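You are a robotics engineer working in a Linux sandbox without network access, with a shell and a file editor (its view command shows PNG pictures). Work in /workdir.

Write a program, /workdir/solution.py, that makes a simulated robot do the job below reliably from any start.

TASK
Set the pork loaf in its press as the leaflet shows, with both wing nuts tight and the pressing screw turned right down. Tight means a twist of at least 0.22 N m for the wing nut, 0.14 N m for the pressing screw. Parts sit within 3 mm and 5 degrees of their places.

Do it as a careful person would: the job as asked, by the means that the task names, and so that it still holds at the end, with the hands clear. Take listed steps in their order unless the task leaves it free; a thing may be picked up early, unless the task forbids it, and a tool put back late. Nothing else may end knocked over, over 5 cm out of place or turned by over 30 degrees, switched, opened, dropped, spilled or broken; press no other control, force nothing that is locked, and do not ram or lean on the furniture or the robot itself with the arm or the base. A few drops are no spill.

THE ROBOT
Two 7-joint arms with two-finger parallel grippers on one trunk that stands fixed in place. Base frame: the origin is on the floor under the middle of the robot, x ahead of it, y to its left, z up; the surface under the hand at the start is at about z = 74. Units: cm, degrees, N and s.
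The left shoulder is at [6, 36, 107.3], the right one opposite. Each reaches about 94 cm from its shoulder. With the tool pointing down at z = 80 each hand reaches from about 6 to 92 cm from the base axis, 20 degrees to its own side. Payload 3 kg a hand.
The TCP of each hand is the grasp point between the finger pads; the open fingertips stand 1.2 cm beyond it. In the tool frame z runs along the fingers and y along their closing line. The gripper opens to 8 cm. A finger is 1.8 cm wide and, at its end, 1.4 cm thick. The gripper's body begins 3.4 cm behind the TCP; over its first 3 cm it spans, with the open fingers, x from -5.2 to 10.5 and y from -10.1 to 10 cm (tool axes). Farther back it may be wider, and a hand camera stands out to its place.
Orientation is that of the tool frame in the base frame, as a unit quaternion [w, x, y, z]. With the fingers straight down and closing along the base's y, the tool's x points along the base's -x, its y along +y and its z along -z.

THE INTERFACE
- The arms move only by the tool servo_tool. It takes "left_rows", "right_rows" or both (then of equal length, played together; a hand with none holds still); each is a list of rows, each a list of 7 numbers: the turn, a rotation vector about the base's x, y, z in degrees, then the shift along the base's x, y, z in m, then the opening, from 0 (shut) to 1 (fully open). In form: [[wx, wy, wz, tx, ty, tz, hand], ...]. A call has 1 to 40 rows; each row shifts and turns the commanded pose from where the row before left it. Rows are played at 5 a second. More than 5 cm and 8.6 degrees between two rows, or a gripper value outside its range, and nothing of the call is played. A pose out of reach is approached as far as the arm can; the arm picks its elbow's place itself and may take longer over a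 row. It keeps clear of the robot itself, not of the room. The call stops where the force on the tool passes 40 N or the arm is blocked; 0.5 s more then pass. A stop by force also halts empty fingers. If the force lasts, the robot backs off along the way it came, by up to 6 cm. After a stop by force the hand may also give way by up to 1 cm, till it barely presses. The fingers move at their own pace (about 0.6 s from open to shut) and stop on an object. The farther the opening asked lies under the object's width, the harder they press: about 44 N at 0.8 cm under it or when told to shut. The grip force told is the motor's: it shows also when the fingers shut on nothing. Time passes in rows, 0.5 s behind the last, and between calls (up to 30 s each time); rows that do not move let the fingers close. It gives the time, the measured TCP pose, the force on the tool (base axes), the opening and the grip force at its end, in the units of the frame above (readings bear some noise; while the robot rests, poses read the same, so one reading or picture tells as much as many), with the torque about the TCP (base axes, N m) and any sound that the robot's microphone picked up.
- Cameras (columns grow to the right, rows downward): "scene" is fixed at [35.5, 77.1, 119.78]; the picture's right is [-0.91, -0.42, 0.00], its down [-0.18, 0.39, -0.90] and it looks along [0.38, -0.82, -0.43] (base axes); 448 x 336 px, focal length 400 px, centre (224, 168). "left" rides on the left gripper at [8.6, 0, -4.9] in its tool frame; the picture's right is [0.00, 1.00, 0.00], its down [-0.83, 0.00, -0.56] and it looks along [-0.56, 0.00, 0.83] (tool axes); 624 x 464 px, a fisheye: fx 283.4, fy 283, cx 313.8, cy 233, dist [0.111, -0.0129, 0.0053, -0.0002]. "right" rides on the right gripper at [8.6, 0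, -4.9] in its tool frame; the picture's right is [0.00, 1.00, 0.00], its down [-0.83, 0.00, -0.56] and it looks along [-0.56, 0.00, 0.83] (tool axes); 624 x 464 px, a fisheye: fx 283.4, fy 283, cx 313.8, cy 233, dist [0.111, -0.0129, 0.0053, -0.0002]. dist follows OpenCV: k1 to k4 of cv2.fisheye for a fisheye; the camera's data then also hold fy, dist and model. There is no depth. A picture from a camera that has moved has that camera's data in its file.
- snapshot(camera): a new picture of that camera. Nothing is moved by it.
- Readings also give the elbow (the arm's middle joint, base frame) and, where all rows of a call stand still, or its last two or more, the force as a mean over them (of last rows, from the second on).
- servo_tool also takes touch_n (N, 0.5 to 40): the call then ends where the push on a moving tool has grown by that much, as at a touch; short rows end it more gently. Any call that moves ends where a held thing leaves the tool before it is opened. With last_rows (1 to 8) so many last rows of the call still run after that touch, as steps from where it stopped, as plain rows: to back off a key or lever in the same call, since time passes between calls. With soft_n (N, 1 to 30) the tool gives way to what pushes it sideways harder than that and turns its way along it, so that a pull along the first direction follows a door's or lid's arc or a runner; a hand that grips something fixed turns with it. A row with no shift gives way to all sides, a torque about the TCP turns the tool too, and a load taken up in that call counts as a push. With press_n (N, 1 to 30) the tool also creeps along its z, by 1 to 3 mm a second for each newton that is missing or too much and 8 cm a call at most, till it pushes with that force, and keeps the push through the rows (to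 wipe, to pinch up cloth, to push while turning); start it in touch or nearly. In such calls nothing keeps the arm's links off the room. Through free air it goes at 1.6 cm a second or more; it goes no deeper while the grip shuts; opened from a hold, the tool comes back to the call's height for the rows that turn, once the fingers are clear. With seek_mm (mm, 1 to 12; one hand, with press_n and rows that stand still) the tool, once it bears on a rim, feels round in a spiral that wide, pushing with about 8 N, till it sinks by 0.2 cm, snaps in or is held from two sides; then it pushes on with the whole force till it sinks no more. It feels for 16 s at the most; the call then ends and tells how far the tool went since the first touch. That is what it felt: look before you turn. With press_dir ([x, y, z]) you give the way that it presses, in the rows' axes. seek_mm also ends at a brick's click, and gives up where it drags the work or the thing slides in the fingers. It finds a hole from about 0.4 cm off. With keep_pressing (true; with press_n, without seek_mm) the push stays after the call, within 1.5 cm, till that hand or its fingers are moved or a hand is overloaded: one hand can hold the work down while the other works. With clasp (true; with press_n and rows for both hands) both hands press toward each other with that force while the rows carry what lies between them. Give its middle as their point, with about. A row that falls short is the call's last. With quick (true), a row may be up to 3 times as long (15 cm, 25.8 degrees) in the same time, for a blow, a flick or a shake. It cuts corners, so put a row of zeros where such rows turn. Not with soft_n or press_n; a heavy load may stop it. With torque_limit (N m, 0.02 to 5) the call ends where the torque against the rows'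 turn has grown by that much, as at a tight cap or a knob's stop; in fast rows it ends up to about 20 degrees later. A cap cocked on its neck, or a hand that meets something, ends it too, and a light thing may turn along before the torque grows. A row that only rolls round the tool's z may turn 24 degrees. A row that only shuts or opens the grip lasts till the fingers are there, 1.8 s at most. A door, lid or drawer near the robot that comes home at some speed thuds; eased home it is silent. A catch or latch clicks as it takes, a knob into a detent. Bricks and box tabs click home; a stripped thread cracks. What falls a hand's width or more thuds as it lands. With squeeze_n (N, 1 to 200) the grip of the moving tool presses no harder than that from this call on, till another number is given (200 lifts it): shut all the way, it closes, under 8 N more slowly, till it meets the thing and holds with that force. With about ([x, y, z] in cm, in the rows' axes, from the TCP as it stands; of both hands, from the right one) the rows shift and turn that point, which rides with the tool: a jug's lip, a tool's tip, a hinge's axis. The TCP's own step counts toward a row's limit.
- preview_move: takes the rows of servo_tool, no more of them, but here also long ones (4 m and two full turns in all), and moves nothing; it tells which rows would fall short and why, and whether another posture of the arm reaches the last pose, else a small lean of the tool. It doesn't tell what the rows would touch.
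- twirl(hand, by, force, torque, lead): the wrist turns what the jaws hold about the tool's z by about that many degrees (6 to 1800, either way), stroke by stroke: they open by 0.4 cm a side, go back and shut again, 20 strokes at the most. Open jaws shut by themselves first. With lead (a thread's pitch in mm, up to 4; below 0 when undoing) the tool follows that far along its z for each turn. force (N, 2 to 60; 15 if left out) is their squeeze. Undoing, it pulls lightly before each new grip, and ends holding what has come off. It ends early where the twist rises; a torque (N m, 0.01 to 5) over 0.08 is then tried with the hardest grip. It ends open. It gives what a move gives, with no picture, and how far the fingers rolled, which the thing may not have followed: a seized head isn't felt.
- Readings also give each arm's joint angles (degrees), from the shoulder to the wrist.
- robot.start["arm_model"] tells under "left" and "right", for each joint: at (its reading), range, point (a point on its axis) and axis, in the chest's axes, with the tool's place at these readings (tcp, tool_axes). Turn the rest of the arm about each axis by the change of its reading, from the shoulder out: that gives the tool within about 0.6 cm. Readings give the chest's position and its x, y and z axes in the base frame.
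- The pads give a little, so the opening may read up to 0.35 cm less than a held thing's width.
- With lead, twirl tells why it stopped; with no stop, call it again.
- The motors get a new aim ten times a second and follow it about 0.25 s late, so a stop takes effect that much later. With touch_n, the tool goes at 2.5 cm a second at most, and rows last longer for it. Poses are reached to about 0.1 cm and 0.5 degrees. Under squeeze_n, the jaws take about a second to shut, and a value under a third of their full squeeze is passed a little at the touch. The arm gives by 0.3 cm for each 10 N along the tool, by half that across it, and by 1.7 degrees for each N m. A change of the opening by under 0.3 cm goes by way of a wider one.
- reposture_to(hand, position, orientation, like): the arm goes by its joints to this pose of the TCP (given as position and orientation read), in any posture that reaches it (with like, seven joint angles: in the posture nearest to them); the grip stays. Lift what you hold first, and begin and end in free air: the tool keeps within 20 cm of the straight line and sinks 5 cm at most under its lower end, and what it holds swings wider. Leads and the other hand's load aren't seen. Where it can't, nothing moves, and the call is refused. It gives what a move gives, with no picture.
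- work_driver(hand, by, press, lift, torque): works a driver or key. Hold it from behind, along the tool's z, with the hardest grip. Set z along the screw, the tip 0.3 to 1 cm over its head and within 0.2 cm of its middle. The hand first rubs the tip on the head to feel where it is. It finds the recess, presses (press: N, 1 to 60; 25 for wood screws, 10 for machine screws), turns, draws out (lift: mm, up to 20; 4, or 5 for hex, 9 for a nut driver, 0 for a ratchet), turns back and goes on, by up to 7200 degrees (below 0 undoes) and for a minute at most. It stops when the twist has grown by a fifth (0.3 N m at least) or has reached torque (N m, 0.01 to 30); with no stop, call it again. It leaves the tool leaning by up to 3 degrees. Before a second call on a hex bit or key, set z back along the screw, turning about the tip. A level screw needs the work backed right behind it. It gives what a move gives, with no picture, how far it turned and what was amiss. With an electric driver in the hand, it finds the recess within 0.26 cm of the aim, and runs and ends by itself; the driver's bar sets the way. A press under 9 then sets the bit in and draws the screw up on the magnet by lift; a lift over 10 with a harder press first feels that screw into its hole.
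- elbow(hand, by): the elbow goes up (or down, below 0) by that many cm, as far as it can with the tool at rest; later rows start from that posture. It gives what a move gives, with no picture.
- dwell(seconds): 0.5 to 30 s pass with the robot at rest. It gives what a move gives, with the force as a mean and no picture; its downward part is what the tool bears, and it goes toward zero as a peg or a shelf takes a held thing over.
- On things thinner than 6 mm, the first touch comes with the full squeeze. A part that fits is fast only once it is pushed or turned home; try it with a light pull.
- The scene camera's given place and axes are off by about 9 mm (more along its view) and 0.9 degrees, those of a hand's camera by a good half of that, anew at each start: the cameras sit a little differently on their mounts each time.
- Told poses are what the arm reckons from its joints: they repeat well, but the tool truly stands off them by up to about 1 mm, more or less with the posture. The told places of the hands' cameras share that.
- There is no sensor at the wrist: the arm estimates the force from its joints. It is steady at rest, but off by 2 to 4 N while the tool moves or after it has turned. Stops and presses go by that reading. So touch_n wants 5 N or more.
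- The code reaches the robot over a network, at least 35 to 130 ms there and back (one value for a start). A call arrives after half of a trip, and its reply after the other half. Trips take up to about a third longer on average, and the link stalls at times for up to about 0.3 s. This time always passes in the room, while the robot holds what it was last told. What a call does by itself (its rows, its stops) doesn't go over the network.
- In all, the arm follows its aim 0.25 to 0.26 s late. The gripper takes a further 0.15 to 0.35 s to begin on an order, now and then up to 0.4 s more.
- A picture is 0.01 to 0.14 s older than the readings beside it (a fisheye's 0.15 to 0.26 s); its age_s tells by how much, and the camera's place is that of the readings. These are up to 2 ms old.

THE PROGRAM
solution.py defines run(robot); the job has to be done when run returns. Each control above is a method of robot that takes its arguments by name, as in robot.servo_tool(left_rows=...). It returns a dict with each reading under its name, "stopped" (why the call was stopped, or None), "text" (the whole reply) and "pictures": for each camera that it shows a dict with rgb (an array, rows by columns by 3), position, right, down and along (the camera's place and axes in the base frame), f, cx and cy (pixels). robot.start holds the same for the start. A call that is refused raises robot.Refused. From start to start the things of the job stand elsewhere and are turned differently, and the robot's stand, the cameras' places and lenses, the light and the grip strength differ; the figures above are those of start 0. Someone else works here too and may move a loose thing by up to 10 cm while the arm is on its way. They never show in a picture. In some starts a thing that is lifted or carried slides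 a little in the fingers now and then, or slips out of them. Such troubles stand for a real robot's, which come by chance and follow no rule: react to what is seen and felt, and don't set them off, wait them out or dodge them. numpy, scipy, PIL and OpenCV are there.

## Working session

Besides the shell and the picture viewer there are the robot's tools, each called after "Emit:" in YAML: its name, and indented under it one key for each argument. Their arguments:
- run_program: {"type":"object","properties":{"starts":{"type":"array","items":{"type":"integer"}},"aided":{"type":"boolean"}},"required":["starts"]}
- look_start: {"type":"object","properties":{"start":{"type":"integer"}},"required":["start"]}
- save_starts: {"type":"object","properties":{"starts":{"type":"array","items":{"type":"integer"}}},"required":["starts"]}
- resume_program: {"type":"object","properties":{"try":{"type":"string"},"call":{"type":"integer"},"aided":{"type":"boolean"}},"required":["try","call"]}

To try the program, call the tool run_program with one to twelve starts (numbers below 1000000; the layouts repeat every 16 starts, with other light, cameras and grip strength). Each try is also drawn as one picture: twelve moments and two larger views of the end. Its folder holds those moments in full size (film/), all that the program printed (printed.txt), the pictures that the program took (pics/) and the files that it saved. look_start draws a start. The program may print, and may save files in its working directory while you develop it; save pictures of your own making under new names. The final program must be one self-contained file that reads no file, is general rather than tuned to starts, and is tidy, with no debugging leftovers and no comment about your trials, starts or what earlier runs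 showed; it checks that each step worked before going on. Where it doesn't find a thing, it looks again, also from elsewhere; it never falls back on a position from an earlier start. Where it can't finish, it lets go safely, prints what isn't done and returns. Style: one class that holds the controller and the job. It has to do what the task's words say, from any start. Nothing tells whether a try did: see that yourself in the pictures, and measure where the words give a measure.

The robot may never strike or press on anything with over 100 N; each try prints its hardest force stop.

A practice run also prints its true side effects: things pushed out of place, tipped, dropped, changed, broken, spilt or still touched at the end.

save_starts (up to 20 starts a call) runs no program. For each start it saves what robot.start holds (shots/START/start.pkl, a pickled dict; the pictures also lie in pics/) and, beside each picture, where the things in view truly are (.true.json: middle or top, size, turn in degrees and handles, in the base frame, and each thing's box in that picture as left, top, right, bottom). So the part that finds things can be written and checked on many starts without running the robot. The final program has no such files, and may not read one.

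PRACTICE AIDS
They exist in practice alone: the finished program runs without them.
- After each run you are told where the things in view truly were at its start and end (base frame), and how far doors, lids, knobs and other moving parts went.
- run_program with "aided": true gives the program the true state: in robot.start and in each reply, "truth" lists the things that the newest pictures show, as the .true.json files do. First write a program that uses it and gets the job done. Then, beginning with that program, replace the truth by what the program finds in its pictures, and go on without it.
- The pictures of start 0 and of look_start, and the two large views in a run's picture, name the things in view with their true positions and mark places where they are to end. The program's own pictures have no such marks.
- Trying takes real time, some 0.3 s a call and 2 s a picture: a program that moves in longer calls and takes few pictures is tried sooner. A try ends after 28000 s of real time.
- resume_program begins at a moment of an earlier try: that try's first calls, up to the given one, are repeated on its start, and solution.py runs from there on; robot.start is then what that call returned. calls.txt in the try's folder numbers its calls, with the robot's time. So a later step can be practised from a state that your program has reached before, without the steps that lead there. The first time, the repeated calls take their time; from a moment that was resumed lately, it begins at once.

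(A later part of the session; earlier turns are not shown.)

```bash
cd /workdir && cat src/45_plans.py && cat src/00_head.py
```

```text
# ---------------------------------------------------------------- choosing grips and places

# Where each part is gripped: yaw of the jaws, x and height of the point, width there, how much
# higher the hand may stay to keep off what is below, and a price.
GRIP_POINTS = dict(
    mould=[(0, 0, 7.3, 5.76, 0, 0), (0, 0, 8.2, 5.76, 0, 0.6), (0, 0, 5.5, 5.76, 0, 1)],
    loaf=[(0, 0, z, 4.84, 0, price) for z, price in ((4.5, 0), (6, 0), (7, 0.3), (7.4, 2))],
    plunger=[(0, 0, 2.75, 1.8, 0.2, 0), (0, 0, 2.1, 1.8, 0.6, 1)],
    tube=[(0, 0, z, 1.78, 0.8, price) for z, price in ((11, 0), (11.7, 1), (8, 1))],
    bar=[(0, x, 1.4, 2.8, 0.4, 0.9 * abs(x)) for x in (0, -2, 2, -4, 4, -6, 6)],
    nut=[(90, 0, 1.85, 4.15, 0.7, 0), (0, 0, 1.4, 1.8, 0.45, 2)],
    screw=[(0, 0, 5.2, 1.4, 0.3, 0), (90, 0, 5.3, 5.2, 0.85, 1), (0, 0, 3.3, 1.8, 0.8, 2)])
# How far above its seat a part may be let go, to slide the rest of the way.
SLIDE = dict(mould=0, loaf=3.5, plunger=0.9, tube=1.0, bar=0, nut=0, screw=0)
# How each part can be put down on the way, with the number of spots to try for that.
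UPRIGHT = [(np.eye(3), 6)]
LYING = [(rotation, 2) for rotation in rests((90, 180, 45))]
FLAT = [(rotation, 3) for rotation in rests((0, 180, 45))]
STOPOVERS = dict(mould=UPRIGHT + LYING, loaf=UPRIGHT + LYING, tube=UPRIGHT + LYING, plunger=UPRIGHT,
                 bar=FLAT, nut=FLAT, screw=[(rotation, 2) for rotation in rests((97, 360, 45))])


def spun(frame, step):
    """The frame turned about its own z by each multiple of the step."""
    return np.array([frame @ pose(rotation=about_z(yaw)) for yaw in range(0, 360, step)])


def screwed(frame, angle, pitch):
    """The frame after it is done up by an angle on a right-handed thread."""
    return frame @ pose((0, 0, -pitch * angle / 360), about_z(-angle))


def twins(name, frame):
    """The poses in which a part looks the same as in this one."""
    frames = spun(frame, 10 if name in ROUND else 180)
    if name in TWO_ENDED:
        flip = pose(2 * kinds()[name].body.middle, about_x(180))
        frames = np.concatenate([frames, frames @ flip])
    return frames


@functools.cache
def grips(name):
    """The ways to hold a part, cheapest first. A skew grip is good only for moving it aside."""
    body, ways = kinds()[name].body, []
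    near_palm = palm_points()[palm_points()[:, 2] > -6.5]
    skews = (0, -11, 11, -21, 21) if name == "bar" else (0,)
    pitches = range(-30, 31, 10) if name == "bar" else range(-130, 131, 10)
    for (yaw, x, z, width, spare, price), pitch, skew, play in itertools.product(
            GRIP_POINTS[name], pitches, skews, (1.5, 0.8)):
        tool = tool_pose((x, 0, z), yaw, pitch) @ pose(rotation=about_x(skew))
        opening = round(width + play + abs(skew) / 50, 1)
        if (gap_to(body, carried(tool, finger_points(opening))).min() > 0.2
                and gap_to(body, carried(tool, near_palm)).min() > 0.3):
            price += abs(skew) / 4 + min(1, abs(pitch) / 50) + 2 * (1.5 - play)
            ways.append(Record(tool=tool, width=width, opening=opening, skew=skew, spare=spare,
                               price=price))
    return sorted(ways, key=lambda way: way.price)


def best_pick(maps, hand, name, frame, grip):
    """The cheapest tool pose that takes the part with this grip, and its cost."""
    tools = twins(name, frame) @ grip.tool
    tools = tools[posture(hand, tools).usable & posture(hand, raised(tools, 5)).usable]
    if not len(tools):
        return None, np.inf
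    rise = (0.2 - headroom(maps.widened[1], tools, finger_points(grip.opening))).clip(0, grip.spare)
    tools = raised(tools, rise)
    costs = strain(hand, tools) + 3 * rise + crowding(maps, hand, tools, grip.opening)
    return tools[costs.argmin()], costs.min()


def best_place(maps, hand, place, tool_in_part, width):
    """The cheapest of a place's poses for a part held so, with how far above it to let go."""
    tools = place.frames @ tool_in_part
    hovering = raised(tools, place.depth + 1.5)
    usable = posture(hand, tools).usable & posture(hand, hovering).usable
    frames, tools, hovering = place.frames[usable], tools[usable], hovering[usable]
    if not len(tools):
        return Record(cost=np.inf)
    opening = min(8.0, round(width + 1.0, 1))
    rise = np.maximum(0.3 - headroom(maps.widened[0], tools, finger_points(opening)),
                      0.4 - headroom(maps.widened[1], tools, palm_points())).clip(0, place.slide)
    costs = (np.maximum(strain(hand, tools), strain(hand, hovering)) + 0.3 * rise
             + crowding(maps, hand, raised(tools, rise), opening))
    best = costs.argmin()
    return Record(cost=costs[best], frame=frames[best], rise=rise[best], opening=opening)


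def best_carry(maps, name, frame, place, bound=np.inf):
    """The cheapest way for one hand to take a part from its pose to a place, or None."""
    best = None
    for (number, grip), hand in itertools.product(enumerate(grips(name)), HANDS):
        if grip.price < bound and not (grip.skew and place.final):
            if (number, hand) not in place.costs:
                place.costs[number, hand] = best_place(maps, hand, place, grip.tool, grip.width).cost
            cost = grip.price + place.costs[number, hand] + place.spent.get((number, hand), 0)
            tool, more = best_pick(maps, hand, name, frame, grip) if cost < bound else (None, 0)
            if cost + more < bound:
                bound = cost + more
                best = Record(cost=bound, hand=hand, grip=grip, tool=tool, place=place,
                              key=(number, hand))
    return best


def make_place(frames, depth=0.0, slide=0.0, final=False):
    """Equally good poses for a part, how deep it goes in there, and how far it may slide in."""
    return Record(frames=frames, depth=depth, slide=slide, final=final, costs={}, spent={})


def stopovers(maps, inside, name):
    """Roomy level places, best within both arms' reach, where a part can be gripped anew."""
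    kind, places, found = kinds()[name], grid(0.5), []
    heights = maps.widened[0][cells_of(places, 0.2)]
    level = ndimage.maximum_filter(heights, 3) - ndimage.minimum_filter(heights, 3) < 0.1
    level &= (inside > 0.5) & (heights < heights.min() + BOARD + 0.3)
    room = np.pad(0.5 * ndimage.distance_transform_edt(level), 30)
    farthest = np.hypot(places[..., 0] - SHOULDER[0], abs(places[..., 1]) + SHOULDER[1])
    for rotation, count in STOPOVERS[name]:
        cover = carried(resting(kind, rotation, (0, 0, 0)), kind.body.points)[:, :2]
        margin = np.min([room[x:x + len(level), y:y + level.shape[1]]
                         for x, y in np.unique((cover * 2).round().astype(int) + 30, axis=0)], 0)
        merit = np.where(margin > 0.9, np.minimum(margin, 4) - 0.3 * (farthest - 74).clip(0), -99)
        for _ in range(count):
            cell = np.unravel_index(merit.argmax(), merit.shape)
            if merit[cell] > -99:
                frame = resting(kind, rotation, [*places[cell], heights[cell]])
                found.append(make_place(twins(name, frame), slide=1.0))
                merit[np.linalg.norm(places - places[cell], axis=-1) < 8] = -99
    return found


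def plan_carry(maps, inside, name, frame, place):
    """The next carry toward the place: straight there if that is easy enough, else to a stopover."""
    best = best_carry(maps, name, frame, place)
    bound = best.cost - STOPOVER_PRICE if best else np.inf
    for stop in stopovers(maps, inside, name) if bound > 1 else []:
        onward = best_carry(maps, name, stop.frames[0], place, bound)
        later = onward.cost if onward else 40 + 20 * (stop.frames[0][2, 2] < 0.5)
        first = best_carry(maps, name, frame, stop, bound - later) if later < bound else None
        if first:
            best, bound = first, first.cost + later
    return best


def shortfall(frames):
    """A cost for how far the press's rods and middle lie from where upright tools reach easily."""
    points = frames[:, None, :2, 3] + np.array([*RODS, 0])[:, None] * frames[:, None, :2, 0]
    far = np.array([np.linalg.norm(points - SHOULDER[:2] * [1, side], axis=-1) for side in (1, -1)])
    return (0.2 * (far - 75.5).clip(0, 12) ** 2).sum((0, 2)) + 100 * (far.min(0) - 77.5).clip(0).sum(1)


def slid(frame, moves):
    """The frame after each of these moves along x and y and about the vertical."""
    frames = shifted([frame] * len(moves), moves * [1, 1, 0])
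    frames[:, :3, :3] = spin(moves * [0, 0, 1]) @ frame[:3, :3]
    return frames


def pick_cost(maps, name, frame):
    """What the cheapest way to pick a part up costs."""
    best = 50.0
    for grip, hand in itertools.product(grips(name), HANDS):
        if grip.price < best:
            best = min(best, grip.price + best_pick(maps, hand, name, frame, grip)[1])
    return best


def plan_drag(maps_for, inside, foot, parts):
    """How to slide the foot, held by its ring, to where the arms work better; None if it may stay.

    maps_for(thing, frame) gives the obstacles without that thing and with the foot in that pose.
    """
    def burden(frame):
        return sum(pick_cost(maps_for(part, frame), part.name, part.frame) for part in near)

    near = [part for part in parts if abs(part.frame[1, 3] - foot.frame[1, 3]) < 22]
    around, maps, start = maps_for(foot, foot.frame), maps_for(None, foot.frame), foot.frame
    moves = np.mgrid[-20:5:1.0, -12:13:1.0, -80:81:10.0].reshape(3, -1).T
    costs = shortfall(slid(start, moves)) + np.linalg.norm(moves * [0.1, 0.1, 0.02], axis=1)
    plate = skin([box(9.5, 5, (0.2, 0.3))], 0.9)
    holds = np.array([tool_pose((0, 0, PLATE + FINGERTIP + 0.12), yaw, pitch)
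                      for yaw in range(0, 360, 6) for pitch in (0, -8, 8)])
    prices = [(price, hand, number) for hand in HANDS for number, price in enumerate(
        crowding(maps, hand, start @ holds, 8.0) + strain(hand, start @ holds)) if price < np.inf]
    best, bound, tried = None, shortfall(start[None])[0] + burden(start) - DRAG_PRICE, []
    for cost, move in zip(np.sort(costs), moves[np.argsort(costs)]):
        if cost > bound or len(tried) == 25:
            break
        path = slid(start, np.outer(np.linspace(0, 1, 9), move))
        if (any(np.linalg.norm((move - other) * [1, 1, 0.1]) < 2.5 for other in tried)
                or inside[cells_of(carried(path[-1], plate), 0.5)].min() < 0.5
                or headroom(around.widened[2], path[-1:], plate).min() < -0.05
                or headroom(around.widened[1], path[1:], plate).min() < -0.05):
            continue
        tried.append(move)
        for price, hand, number in sorted(prices)[:12]:
            tools = path @ holds[number]
            if (np.isfinite(crowding(around, hand, tools, 8.0)).all()
                    and abs(np.diff(posture(hand, tools).twist)).max() < 90):
                total = cost + burden(path[-1])
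                if total < bound:
                    best, bound = Record(hand=hand, move=move, hold=holds[number], price=price), total
                break
    return best
"""Sets a wrapped pork loaf in its screw press, with two arms and their hand cameras.

Lengths are in cm, angles in degrees, forces in N. Poses are 4 x 4 matrices in the base frame.
"""
import functools
import itertools
from types import SimpleNamespace as Record

import cv2
import numpy as np
from scipy import ndimage
from scipy.linalg import block_diag
from scipy.optimize import least_squares
from scipy.spatial import ConvexHull
from scipy.spatial.transform import Rotation, Slerp

TRUST = 0.3                     # weight of one edge point against what is expected of a pose

PLATE, RING_TOP, ROD_TOP = 1.2, 1.9, 16.0       # heights on the press foot
TUBE_TOP, BAR_TOP = 13.2, 14.4
RODS = (-7.0, 7.0)
SHANK = 2.3                     # length of the pressing screw below its collar
BOARD = 0.8                     # thickness of the boards
LARGE = 12.0                    # radius above which a thing can only lie flat
ROUND = ("mould", "loaf", "plunger", "tube")
TWO_ENDED = ("mould", "loaf", "tube", "bar")
HANDS = ("left", "right")
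AREA = np.array([[44.0, 116.0], [-72.0, 76.0]])     # x and y of the region that is searched
COLOURS = ("table", "bamboo", "steel", "edge", "dark", "red", "green", "brass")
SIDE = dict(left=1, right=-1)
SHOULDER = np.array([6, 36, 107.3])
REACH = 71.1                    # farthest that the wrist is taken from the shoulder
DOWN = np.diag([-1.0, 1, -1])
FINGERTIP = 1.17                # how far the fingers stand beyond the tool's point
MARGINS = (0.2, 0.4, 0.8, 1.4, 2.4)
STOPOVER_PRICE = 9.0
DRAG_PRICE = 6.0
```

```bash
cd /workdir && grep -v "^      fit" runs/018_start19/log.txt | cut -c1-260 | sed -n '1,400p' | awk '/stage 8/,0' | head -150
```

```text
[159 t301] == stage 8 install nut
[159 t301]  pick nut right cost 0.0 lean 0 grip [0.   0.   1.85] 4.15 skew 0 final True
[163 t309]    play {'touch_n': 7.0} r p[ 68.12 -47.88  76.67] F[ 0.  -1.7  1.8] Tz-0.14 w5.64  
[164 t311]    shut r p[ 68.07 -47.77  76.64] F[-0.1 -1.6  1.8] Tz-0.10 w4.05 G39
[165 t313]  picked r p[ 68.08 -47.85  80.62] F[ 0.1  0.7 -0.3] Tz-0.23 w4.05
[167 t318]    aim [64.09 -8.22 89.05] hold [ 0.08 -0.06  1.85] part [-0.    0.1   4.03] lean 0.8
[169 t319]    aim [64.05 -8.19 89.08] hold [ 0.1  -0.02  1.8 ] part [ 0.04 -0.08  1.73] lean 1.1
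[171 t323]    play {'touch_n': 8.0} r p[64.03 -8.12 90.97] F[-0.1  1.3  1.1] Tz0.18 w4.05 stopped in row 10 (right hand): the force on the tool changed by as much as was asked; the commanded pose now  
[171 t323]    letgo nut part [63.97 -8.2  89.17] seat [64.05 -8.19 89.08] r p[64.03 -8.12 90.97] F[-0.1  1.3  1.1] Tz0.18 w4.05
[174 t327] == stage 9 turn_home nut
[177 t333]    play {'touch_n': 7.0} r p[63.93 -8.25 90.92] F[-0.6  0.4 -0.3] Tz0.09 w5.54  
[178 t335]    shut r p[63.94 -8.22 90.92] F[0.  1.7 0.3] Tz0.09 w1.70 G39
[179 t338]    ROLL -182 -182.1 J7 42 | r p[64.02 -8.24 90.85] F[ 1.8 -3.   4.8] Tz0.26 w1.70 
[180 t340]    ROLL -1 -0.7 J7 42 | r p[64.02 -8.24 90.85] F[ 0.3 -4.5  5.4] Tz0.28 w1.70 
[181 t342]    ROLL -1 -1.0 J7 43 | r p[64.02 -8.24 90.85] F[ 0.5 -4.3  4.7] Tz0.21 w1.70 
[182 t343]    ROLL -1 -0.9 J7 44 | r p[64.02 -8.24 90.85] F[ 0.6 -4.   1.5] Tz0.26 w1.70 
[183 t344]    ROLL -1 -0.9 J7 45 | r p[64.02 -8.24 90.85] F[ 0.5 -4.5  1.4] Tz0.14 w1.70 
[187 t350]    shut r p[63.95 -8.24 90.86] F[ 1.3 -1.4  0.9] Tz-0.16 w1.70 G39
[188 t355]    ROLL -175 -175.1 J7 40 | r p[63.99 -8.25 90.79] F[-0.1 -2.4  7.6] Tz0.38 w1.70 
[189 t356]    ROLL -1 -1.3 J7 41 | r p[63.99 -8.25 90.79] F[ 0.3 -3.3  8. ] Tz0.38 w1.70 
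[190 t357]    ROLL -1 -0.6 J7 42 | r p[63.99 -8.25 90.79] F[ 0.4 -3.   7.7] Tz0.30 w1.70 
[191 t358]    ROLL -1 -0.9 J7 43 | r p[63.99 -8.25 90.79] F[ 0.9 -2.7  7.5] Tz0.07 w1.70 
[195 t364]    shut r p[63.97 -8.22 90.79] F[-0.2  1.1  0.9] Tz0.00 w1.70 G39
[196 t367]    ROLL -177 -177.1 J7 40 | r p[64.   -8.24 90.74] F[ 0.5 -5.1  6.8] Tz0.26 w1.70 
[197 t369]    ROLL -1 -1.2 J7 41 | r p[64.   -8.24 90.74] F[ 1.2 -6.1  6.8] Tz0.20 w1.70 
[198 t370]    ROLL -1 -0.9 J7 42 | r p[64.   -8.24 90.74] F[ 1.  -6.   7.5] Tz0.22 w1.70 
[199 t371]    ROLL -1 -0.8 J7 43 | r p[64.   -8.24 90.74] F[ 1.4 -6.2  7.6] Tz0.24 w1.70 
[200 t372]    ROLL -1 -1.2 J7 44 | r p[64.   -8.24 90.74] F[ 1.8 -6.8  8. ] Tz0.28 w1.70 
[201 t373]    ROLL -1 -1.1 J7 45 | r p[64.   -8.24 90.74] F[ 2.1 -6.6  7.9] Tz0.25 w1.70 
[202 t374]    ROLL -1 -0.8 J7 46 | r p[64.   -8.24 90.74] F[ 1.9 -6.7  7.9] Tz0.14 w1.70 
[206 t380]    shut r p[64.02 -8.25 90.7 ] F[ 0.3  0.8 -0.2] Tz0.21 w1.70 G39
[207 t383]    ROLL -174 -174.9 J7 42 | r p[63.93 -8.22 90.64] F[-3.6 -6.2  5.2] Tz0.00 w1.70 
[211 t389]    shut r p[63.99 -8.26 90.65] F[-0.6  0.4 -0.2] Tz-0.18 w1.70 G39
[212 t393]    ROLL -180 -179.8 J7 42 | r p[63.99 -8.25 90.58] F[ 1.8 -2.5  3.8] Tz0.17 w1.70 
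[213 t394]    ROLL -1 -0.8 J7 43 | r p[63.99 -8.24 90.58] F[ 2.1 -3.1  4.6] Tz0.17 w1.70 
[214 t395]    ROLL -1 -0.9 J7 44 | r p[63.99 -8.24 90.58] F[ 1.8 -3.7  4.9] Tz0.21 w1.70 
[215 t396]    ROLL -1 -1.3 J7 45 | r p[63.99 -8.24 90.58] F[ 1.4 -3.6  4.9] Tz0.39 w1.70 
[216 t398]    ROLL -1 -0.9 J7 46 | r p[63.99 -8.24 90.58] F[ 1.3 -3.4  4.8] Tz0.24 w1.70 
[217 t399]    ROLL -1 -0.9 J7 47 | r p[63.99 -8.24 90.58] F[ 1.1 -3.8  4.5] Tz0.26 w1.70 
[218 t400]    ROLL -1 -0.9 J7 48 | r p[63.99 -8.24 90.58] F[ 1.4 -3.8  4.3] Tz0.44 w1.70 
[219 t401]    ROLL -1 -1.1 J7 49 | r p[63.99 -8.24 90.58] F[ 1.2 -3.9  4.2] Tz0.31 w1.70 
[220 t402]    ROLL -1 -0.9 J7 50 | r p[63.99 -8.24 90.58] F[ 1.  -3.3  4.3] Tz0.28 w1.70 
[221 t403]    ROLL -1 -1.1 J7 50 | r p[63.99 -8.24 90.58] F[ 1.3 -2.8  4.5] Tz0.13 w1.70 
[225 t409]    shut r p[64.04 -8.28 90.55] F[ 2.8  1.7 -0.1] Tz0.17 w1.70 G39
[226 t412]    ROLL -171 -171.2 J7 43 | r p[63.95 -8.22 90.5 ] F[-0.5 -0.5  4. ] Tz0.05 w1.70 
[230 t418]    shut r p[63.96 -8.25 90.53] F[-0.9  2.4 -0.5] Tz-0.13 w1.70 G39
[231 t421]    ROLL -179 -179.5 J7 42 | r p[63.98 -8.28 90.46] F[ 0.5 -3.7  7.9] Tz0.20 w1.70 
[232 t422]    ROLL -1 -0.7 J7 42 | r p[63.98 -8.28 90.46] F[ 0.3 -3.6  7.7] Tz0.21 w1.70 
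[233 t423]    ROLL -1 -1.3 J7 44 | r p[63.98 -8.28 90.46] F[ 0.6 -4.   8.3] Tz0.27 w1.70 
[234 t424]    ROLL -1 -1.1 J7 44 | r p[63.98 -8.28 90.46] F[ 0.9 -4.2  8.8] Tz0.37 w1.70 
[235 t426]    ROLL -1 -1.1 J7 46 | r p[63.98 -8.28 90.46] F[ 0.2 -4.7  8.9] Tz0.27 w1.70 
[236 t427]    ROLL -1 -0.6 J7 46 | r p[63.98 -8.28 90.46] F[ 0.1 -4.7  8.7] Tz0.32 w1.70 
[237 t428]    ROLL -1 -1.2 J7 47 | r p[63.98 -8.28 90.46] F[ 0.6 -5.   9. ] Tz0.23 w1.70 
[238 t429]    ROLL -1 -1.1 J7 48 | r p[63.98 -8.28 90.46] F[ 0.7 -4.2  8.9] Tz0.28 w1.70 
[239 t430]    ROLL -1 -1.1 J7 49 | r p[63.98 -8.28 90.46] F[-0.1 -4.   8.9] Tz0.13 w1.70 
[243 t436]    shut r p[64.   -8.27 90.43] F[0.6 1.1 0.8] Tz-0.03 w1.70 G39
[244 t439]    ROLL -172 -172.0 J7 41 | r p[64.   -8.27 90.38] F[ 2.  -4.6  4.9] Tz0.09 w1.70 
[248 t444]    shut r p[63.98 -8.26 90.45] F[ 1.5 -1.4  1.4] Tz0.18 w1.67 G39
[249 t447]    ROLL -180 -180.0 J7 42 | r p[64.01 -8.27 90.39] F[-1.3 -3.6  7.2] Tz0.11 w1.67 
[253 t452]    shut r p[64.02 -8.29 90.29] F[-0.6 -0.1  0.1] Tz-0.23 w1.70 G39
[254 t460]    ROLL -180 -180.2 J7 42 | r p[63.94 -8.25 90.23] F[-2.6 -1.1  4.6] Tz0.18 w1.70 
[255 t461]    ROLL -1 -1.2 J7 43 | r p[63.94 -8.25 90.23] F[-3.9 -1.1  5.2] Tz0.32 w1.70 
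[256 t462]    ROLL -1 -0.7 J7 44 | r p[63.95 -8.25 90.23] F[-3.1 -1.4  4.3] Tz0.37 w1.70 
[257 t464]    ROLL -1 -1.1 J7 45 | r p[63.95 -8.25 90.23] F[-2.8 -1.   4.2] Tz0.15 w1.70 
[261 t470]    shut r p[64.04 -8.28 90.27] F[1.8 1.8 0.4] Tz0.12 w1.70 G39
[262 t475]    ROLL -177 -177.2 J7 42 | r p[63.92 -8.23 90.21] F[-3.5 -2.3  5.1] Tz0.07 w1.70 
[266 t481]    shut r p[64.   -8.25 90.13] F[ 0.2  1.5 -0.1] Tz-0.03 w1.70 G39
[267 t488]    ROLL -179 -178.9 J7 42 | r p[63.97 -8.27 90.08] F[ 1.6 -3.3  2.2] Tz0.30 w1.70 
[268 t490]    ROLL -1 -1.1 J7 43 | r p[63.98 -8.27 90.08] F[ 0.  -4.   1.5] Tz0.32 w1.70 
[269 t491]    ROLL -1 -0.9 J7 44 | r p[63.98 -8.27 90.08] F[-0.4 -4.4  1.4] Tz0.25 w1.70 
[270 t492]    ROLL -1 -1.2 J7 45 | r p[63.98 -8.27 90.08] F[-0.1 -3.5  1.6] Tz0.21 w1.70 
[271 t493]    ROLL -1 -0.9 J7 46 | r p[63.98 -8.27 90.08] F[-0.4 -3.2  1.7] Tz0.29 w1.70 
[272 t494]    ROLL -1 -0.9 J7 46 | r p[63.98 -8.27 90.08] F[-1.2 -3.4  3.4] Tz0.16 w1.70 
[273 t495]    ROLL -1 -0.9 J7 47 | r p[63.98 -8.27 90.08] F[ 0.9 -3.   2.1] Tz0.14 w1.70 
[277 t502]    shut r p[64.02 -8.28 90.17] F[ 1.4  1.1 -0.4] Tz-0.18 w1.70 G39
[278 t504]    play {'torque_limit': 0.45} r p[64.02 -8.36 90.16] F[-0.2  0.   0.2] Tz0.06 w1.60 stopped in row 7 (right hand): the torque grew by the amount asked; the commanded pose is now the measured one 
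[278 t504]    ROLL -175 -39.8 J7 -84 | r p[64.02 -8.36 90.16] F[-0.2  0.   0.2] Tz0.06 w1.60 STOP
[279 t505]    ROLL -2 -1.5 J7 -83 | r p[64.02 -8.35 90.16] F[0.7 1.3 0. ] Tz0.37 w1.60 
[280 t507]    ROLL -1 -1.1 J7 -82 | r p[64.02 -8.35 90.16] F[-0.3  0.7  0.1] Tz0.41 w1.60 
[281 t508]    ROLL -1 -0.8 J7 -81 | r p[64.02 -8.35 90.16] F[-1.9 -0.2  1.8] Tz0.41 w1.60 
[282 t509]    ROLL -1 -1.0 J7 -80 | r p[64.01 -8.35 90.16] F[0.2 1.  0.9] Tz0.38 w1.60 
[283 t510]    ROLL -1 -1.1 J7 -79 | r p[64.01 -8.35 90.16] F[-1.8  0.2  2.2] Tz0.44 w1.60 
[284 t511]    ROLL -1 -1.0 J7 -78 | r p[64.01 -8.35 90.16] F[1.  1.8 1. ] Tz0.38 w1.60 
[285 t512]    ROLL -1 -1.1 J7 -77 | r p[64.   -8.34 90.16] F[-0.2  1.4  0.3] Tz0.50 w1.63 
[286 t514]    ROLL -1 -0.6 J7 -76 | r p[64.   -8.34 90.16] F[-1.5 -0.4  2. ] Tz0.50 w1.63 
[289 t517]  tight nut left 0.03
[289 t517] == stage 10 install nut
[289 t517]  pick nut right cost 0.5 lean 0 grip [0.   0.   1.85] 4.15 skew 0 final True
[293 t524]    play {'touch_n': 7.0} r p[ 69.62 -34.15  76.62] F[ 0.3  0.3 -0.3] Tz0.05 w5.61  
[294 t526]    shut r p[ 69.64 -34.2   76.67] F[ 0.4  0.2 -0.4] Tz-0.03 w4.05 G39
[295 t528]  picked r p[ 69.63 -34.18  80.8 ] F[ 0.4  0.5 -1.3] Tz-0.12 w4.05
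[297 t534]    aim [63.49  5.73 89.09] hold [-0.03 -0.01  1.83] part [-0.14  0.01  3.75] lean 0.7
[299 t536]    aim [63.49  5.74 89.07] hold [ 0.01 -0.02  1.84] part [ 0.03 -0.04  1.8 ] lean 0.3
[301 t539]    play {'touch_n': 8.0} r p[63.44  5.74 91.8 ] F[-1.  -1.3  0.1] Tz-0.12 w4.05 stopped in row 6 (right hand): the force on the tool changed by as much as was asked; the commanded pose now l 
[302 t541]    play {'press_n': 9, 'seek_mm': 3, 'press_dir': [0, 0, -1]} r p[63.38  5.67 90.99] F[-1.4 -0.5  0.9] Tz-0.02 w4.05 stopped in row 1 (right hand): it sank and bears again, or is held from two sides; the commanded pose is now t 
[303 t543]    play {'touch_n': 8.0} r p[63.38  5.67 90.99] F[0.9 0.2 0.7] Tz-0.06 w4.05 stopped in row 4 (right hand): the force on the tool changed by as much as was asked; the commanded pose now l 
[303 t543]    letgo nut part [63.37  5.65 89.15] seat [63.49  5.74 89.07] r p[63.38  5.67 90.99] F[0.9 0.2 0.7] Tz-0.06 w4.05
[306 t546] == stage 11 turn_home nut
[309 t553]    play {'touch_n': 7.0} r p[63.36  5.68 90.84] F[0.3 0.6 0.7] Tz0.19 w5.64  
[310 t554]    shut r p[63.36  5.72 90.85] F[0.3 2.2 0.2] Tz0.04 w1.70 G39
[311 t559]    ROLL -180 -179.8 J7 44 | r p[63.37  5.71 90.79] F[0.2 1.  4.3] Tz0.08 w1.70 
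[315 t565]    shut r p[63.34  5.73 90.78] F[-0.1  3.  -0.6] Tz-0.04 w1.70 G38
[316 t569]    ROLL -180 -180.6 J7 44 | r p[63.4   5.73 90.75] F[ 1.5 -4.5  5. ] Tz0.31 w1.70 
[317 t570]    ROLL -1 -0.9 J7 45 | r p[63.4   5.73 90.75] F[ 1.7 -4.7  4.7] Tz0.37 w1.70 
[318 t571]    ROLL -1 -0.8 J7 46 | r p[63.4   5.73 90.75] F[ 1.8 -4.6  4.4] Tz0.38 w1.70 
[319 t572]    ROLL -1 -0.9 J7 47 | r p[63.4   5.73 90.75] F[ 1.2 -4.6  4.1] Tz0.20 w1.70 
[320 t574]    ROLL -1 -0.9 J7 48 | r p[63.4   5.73 90.75] F[ 1.  -4.6  4.6] Tz0.39 w1.70 
[321 t575]    ROLL -1 -1.3 J7 49 | r p[63.4   5.73 90.75] F[ 1.1 -4.7  4.1] Tz0.32 w1.70 
[322 t576]    ROLL -1 -0.9 J7 50 | r p[63.4   5.73 90.75] F[ 0.9 -4.4  4.1] Tz0.34 w1.70 
[323 t577]    ROLL -1 -1.0 J7 51 | r p[63.4   5.73 90.75] F[ 1.  -4.9  4.3] Tz0.30 w1.70 
[324 t578]    ROLL -1 -0.9 J7 51 | r p[63.4   5.73 90.75] F[ 0.9 -4.8  4.1] Tz0.29 w1.70 
[325 t579]    ROLL -1 -1.1 J7 52 | r p[63.4   5.73 90.75] F[ 0.7 -4.2  3.9] Tz0.23 w1.70 
[326 t581]    ROLL -1 -0.9 J7 53 | r p[63.4   5.73 90.75] F[ 0.8 -4.7  4.7] Tz0.25 w1.70 
[327 t582]    ROLL -1 -0.9 J7 54 | r p[63.4   5.73 90.75] F[ 0.8 -4.9  5.1] Tz0.42 w1.70 
[328 t583]    ROLL -1 -1.0 J7 55 | r p[63.4   5.73 90.75] F[ 0.8 -5.1  5.3] Tz0.36 w1.70 
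[329 t584]    ROLL -1 -1.1 J7 56 | r p[63.4   5.73 90.75] F[ 0.8 -5.1  6.2] Tz0.26 w1.70 
[330 t585]    ROLL -1 -1.2 J7 57 | r p[63.4   5.73 90.74] F[ 0.2 -4.5  6.9] Tz0.32 w1.70 
[331 t586]    ROLL -1 -1.1 J7 58 | r p[63.4   5.73 90.74] F[ 0.3 -4.8  6.4] Tz0.60 w1.70 
[332 t588]    ROLL -1 -0.9 J7 59 | r p[63.4   5.73 90.74] F[ 0.1 -4.7  6.1] Tz0.54 w1.70 
trouble: the nut is tight before it is down
[360 t625] survey v68 3s table 73.97 boa[ 70.4 -34.   74.6] boa[71.5 28.7 74.6] lea[98.  -4.7 87.5] foo[63.7 -1.3 82. ] scr[ 54.8 -19.9  77. ] peg[78.2 18.6 76.3] peg[66.2 17.8 76.3] rac[ 71.  -33.2  76.1]
[363 t634]    play {'touch_n': 7.0} r p[63.35  5.61 90.87] F[-3.   0.5 -0.3] Tz-0.15 w5.61  
[364 t635]    shut r p[63.37  5.7  90.86] F[-1.4  2.9  0. ] Tz0.00 w1.67 G40
[365 t638]    ROLL -165 -165.2 J7 34 | r p[63.3   5.73 90.81] F[ 0.  -1.4  5.6] Tz0.10 w1.67 
[369 t644]    shut r p[63.35  5.72 90.78] F[ 0.6 -1.1  0.1] Tz-0.23 w1.67 G39
[370 t648]    ROLL -180 -179.8 J7 34 | r p[63.31  5.73 90.72] F[0.2 0.4 5.8] Tz0.38 w1.67 
[371 t649]    ROLL -1 -0.6 J7 35 | r p[63.31  5.73 90.72] F[0.3 1.  6. ] Tz0.50 w1.67 
[372 t650]    ROLL -1 -1.3 J7 36 | r p[63.31  5.73 90.72] F[0.  0.1 5.8] Tz0.39 w1.67 
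[373 t651]    ROLL -1 -0.9 J7 37 | r p[63.31  5.73 90.72] F[ 0.  -0.3  5.7] Tz0.36 w1.67 
[374 t652]    ROLL -1 -1.2 J7 38 | r p[63.31  5.73 90.72] F[0.  0.1 6.1] Tz0.32 w1.67 
[375 t654]    ROLL -1 -0.6 J7 38 | r p[63.32  5.73 90.72] F[ 0.  -0.1  6.3] Tz0.40 w1.67 
[376 t655]    ROLL -1 -1.1 J7 39 | r p[63.32  5.73 90.72] F[ 0.1 -0.1  6.5] Tz0.38 w1.67 
[377 t656]    ROLL -1 -1.0 J7 40 | r p[63.32  5.73 90.72] F[ 0.3 -0.4  6.8] Tz0.35 w1.67 
[378 t657]    ROLL -1 -1.0 J7 41 | r p[63.32  5.73 90.72] F[ 0.3 -0.3  6.8] Tz0.33 w1.67 
[379 t658]    ROLL -1 -0.8 J7 42 | r p[63.32  5.73 90.71] F[-0.4 -0.8  7.1] Tz0.41 w1.67 
[380 t659]    ROLL -1 -1.2 J7 43 | r p[63.32  5.73 90.71] F[-0.9 -0.7  6.6] Tz0.39 w1.67 
[381 t660]    ROLL -1 -0.9 J7 44 | r p[63.32  5.73 90.71] F[-0.7 -0.2  6.9] Tz0.28 w1.67 
[382 t662]    ROLL -1 -1.1 J7 45 | r p[63.32  5.73 90.71] F[-1.3 -0.5  6.4] Tz0.39 w1.67 
[383 t663]    ROLL -1 -1.1 J7 46 | r p[63.32  5.73 90.71] F[-1.1 -0.7  6.3] Tz0.47 w1.67 
[384 t664]    ROLL -1 -1.0 J7 47 | r p[63.33  5.73 90.71] F[-1.2 -0.7  6.3] Tz0.54 w1.67 
trouble: the nut is tight before it is down
[412 t702] survey v84 2s table 73.97 boa[ 70.4 -34.   74.6] boa[71.5 28.7 74.6] lea[98.  -4.8 87.2] foo[63.7 -1.3 82. ] scr[ 54.8 -19.9  77. ] peg[78.2 18.6 76.3] peg[66.2 17.8 76.3] rac[ 71.  -33.2  76.1]
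trouble: the right arm did not get where it was sent
trouble: the right arm did not get where it was sent
trouble: the right arm did not get where it was sent
trouble: the right arm did not get where it was sent
trouble: the right arm did not get where it was sent
trouble: the right arm did not get where it was sent
trouble: the right arm did not get where it was sent
not done: tighten the nut; put the screw in place; tighten the screw; move the hands clear
```

```bash
cd /workdir && ls runs/018_start19 && cat runs/018_start19/printed.txt | cut -c1-400 && sed -n '1,3p;290,330p' runs/018_start19/calls.txt | cut -c1-260
```

```text
calls.txt
film
film.png
log.pkl
log.txt
pics
printed.txt
solution.py
[112 s7] trouble: the foot is not seen where it was
[335 s11] trouble: the nut is tight before it is down
[387 s11] trouble: the nut is tight before it is down
[413 s11] trouble: the right arm did not get where it was sent
[415 s11] trouble: the right arm did not get where it was sent
[417 s11] trouble: the right arm did not get where it was sent
[419 s11] trouble: the right arm did not get where it was sent
[421 s11] trouble: the right arm did not get where it was sent
[423 s11] trouble: the right arm did not get where it was sent
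[425 s11] trouble: the right arm did not get where it was sent
[426 s11] not done: tighten the nut; put the screw in place; tighten the screw; move the hands clear
1 2.4 s servo_tool
2 2.4 s snapshot
3 2.5 s snapshot
290 520.5 s servo_tool
291 520.6 s snapshot
292 521.6 s servo_tool
293 523.8 s servo_tool
294 525.5 s servo_tool
295 528.2 s servo_tool
296 533.6 s servo_tool
297 533.7 s snapshot
298 535.6 s servo_tool
299 535.6 s snapshot
300 537.2 s servo_tool
301 538.9 s servo_tool
302 541.3 s servo_tool
303 542.7 s servo_tool
304 543.9 s servo_tool
305 546.0 s servo_tool
306 546.1 s snapshot
307 549.9 s servo_tool
308 549.9 s snapshot
309 552.8 s servo_tool
310 554.0 s servo_tool
311 559.0 s servo_tool
312 560.1 s servo_tool
313 562.3 s servo_tool
314 563.0 s servo_tool
315 564.6 s servo_tool
316 569.0 s servo_tool
317 570.1 s servo_tool
318 571.3 s servo_tool
319 572.5 s servo_tool
320 573.6 s servo_tool
321 574.8 s servo_tool
322 575.9 s servo_tool
323 577.1 s servo_tool
324 578.3 s servo_tool
325 579.4 s servo_tool
326 580.6 s servo_tool
327 581.8 s servo_tool
328 582.9 s servo_tool
329 584.1 s servo_tool
330 585.2 s servo_tool
```

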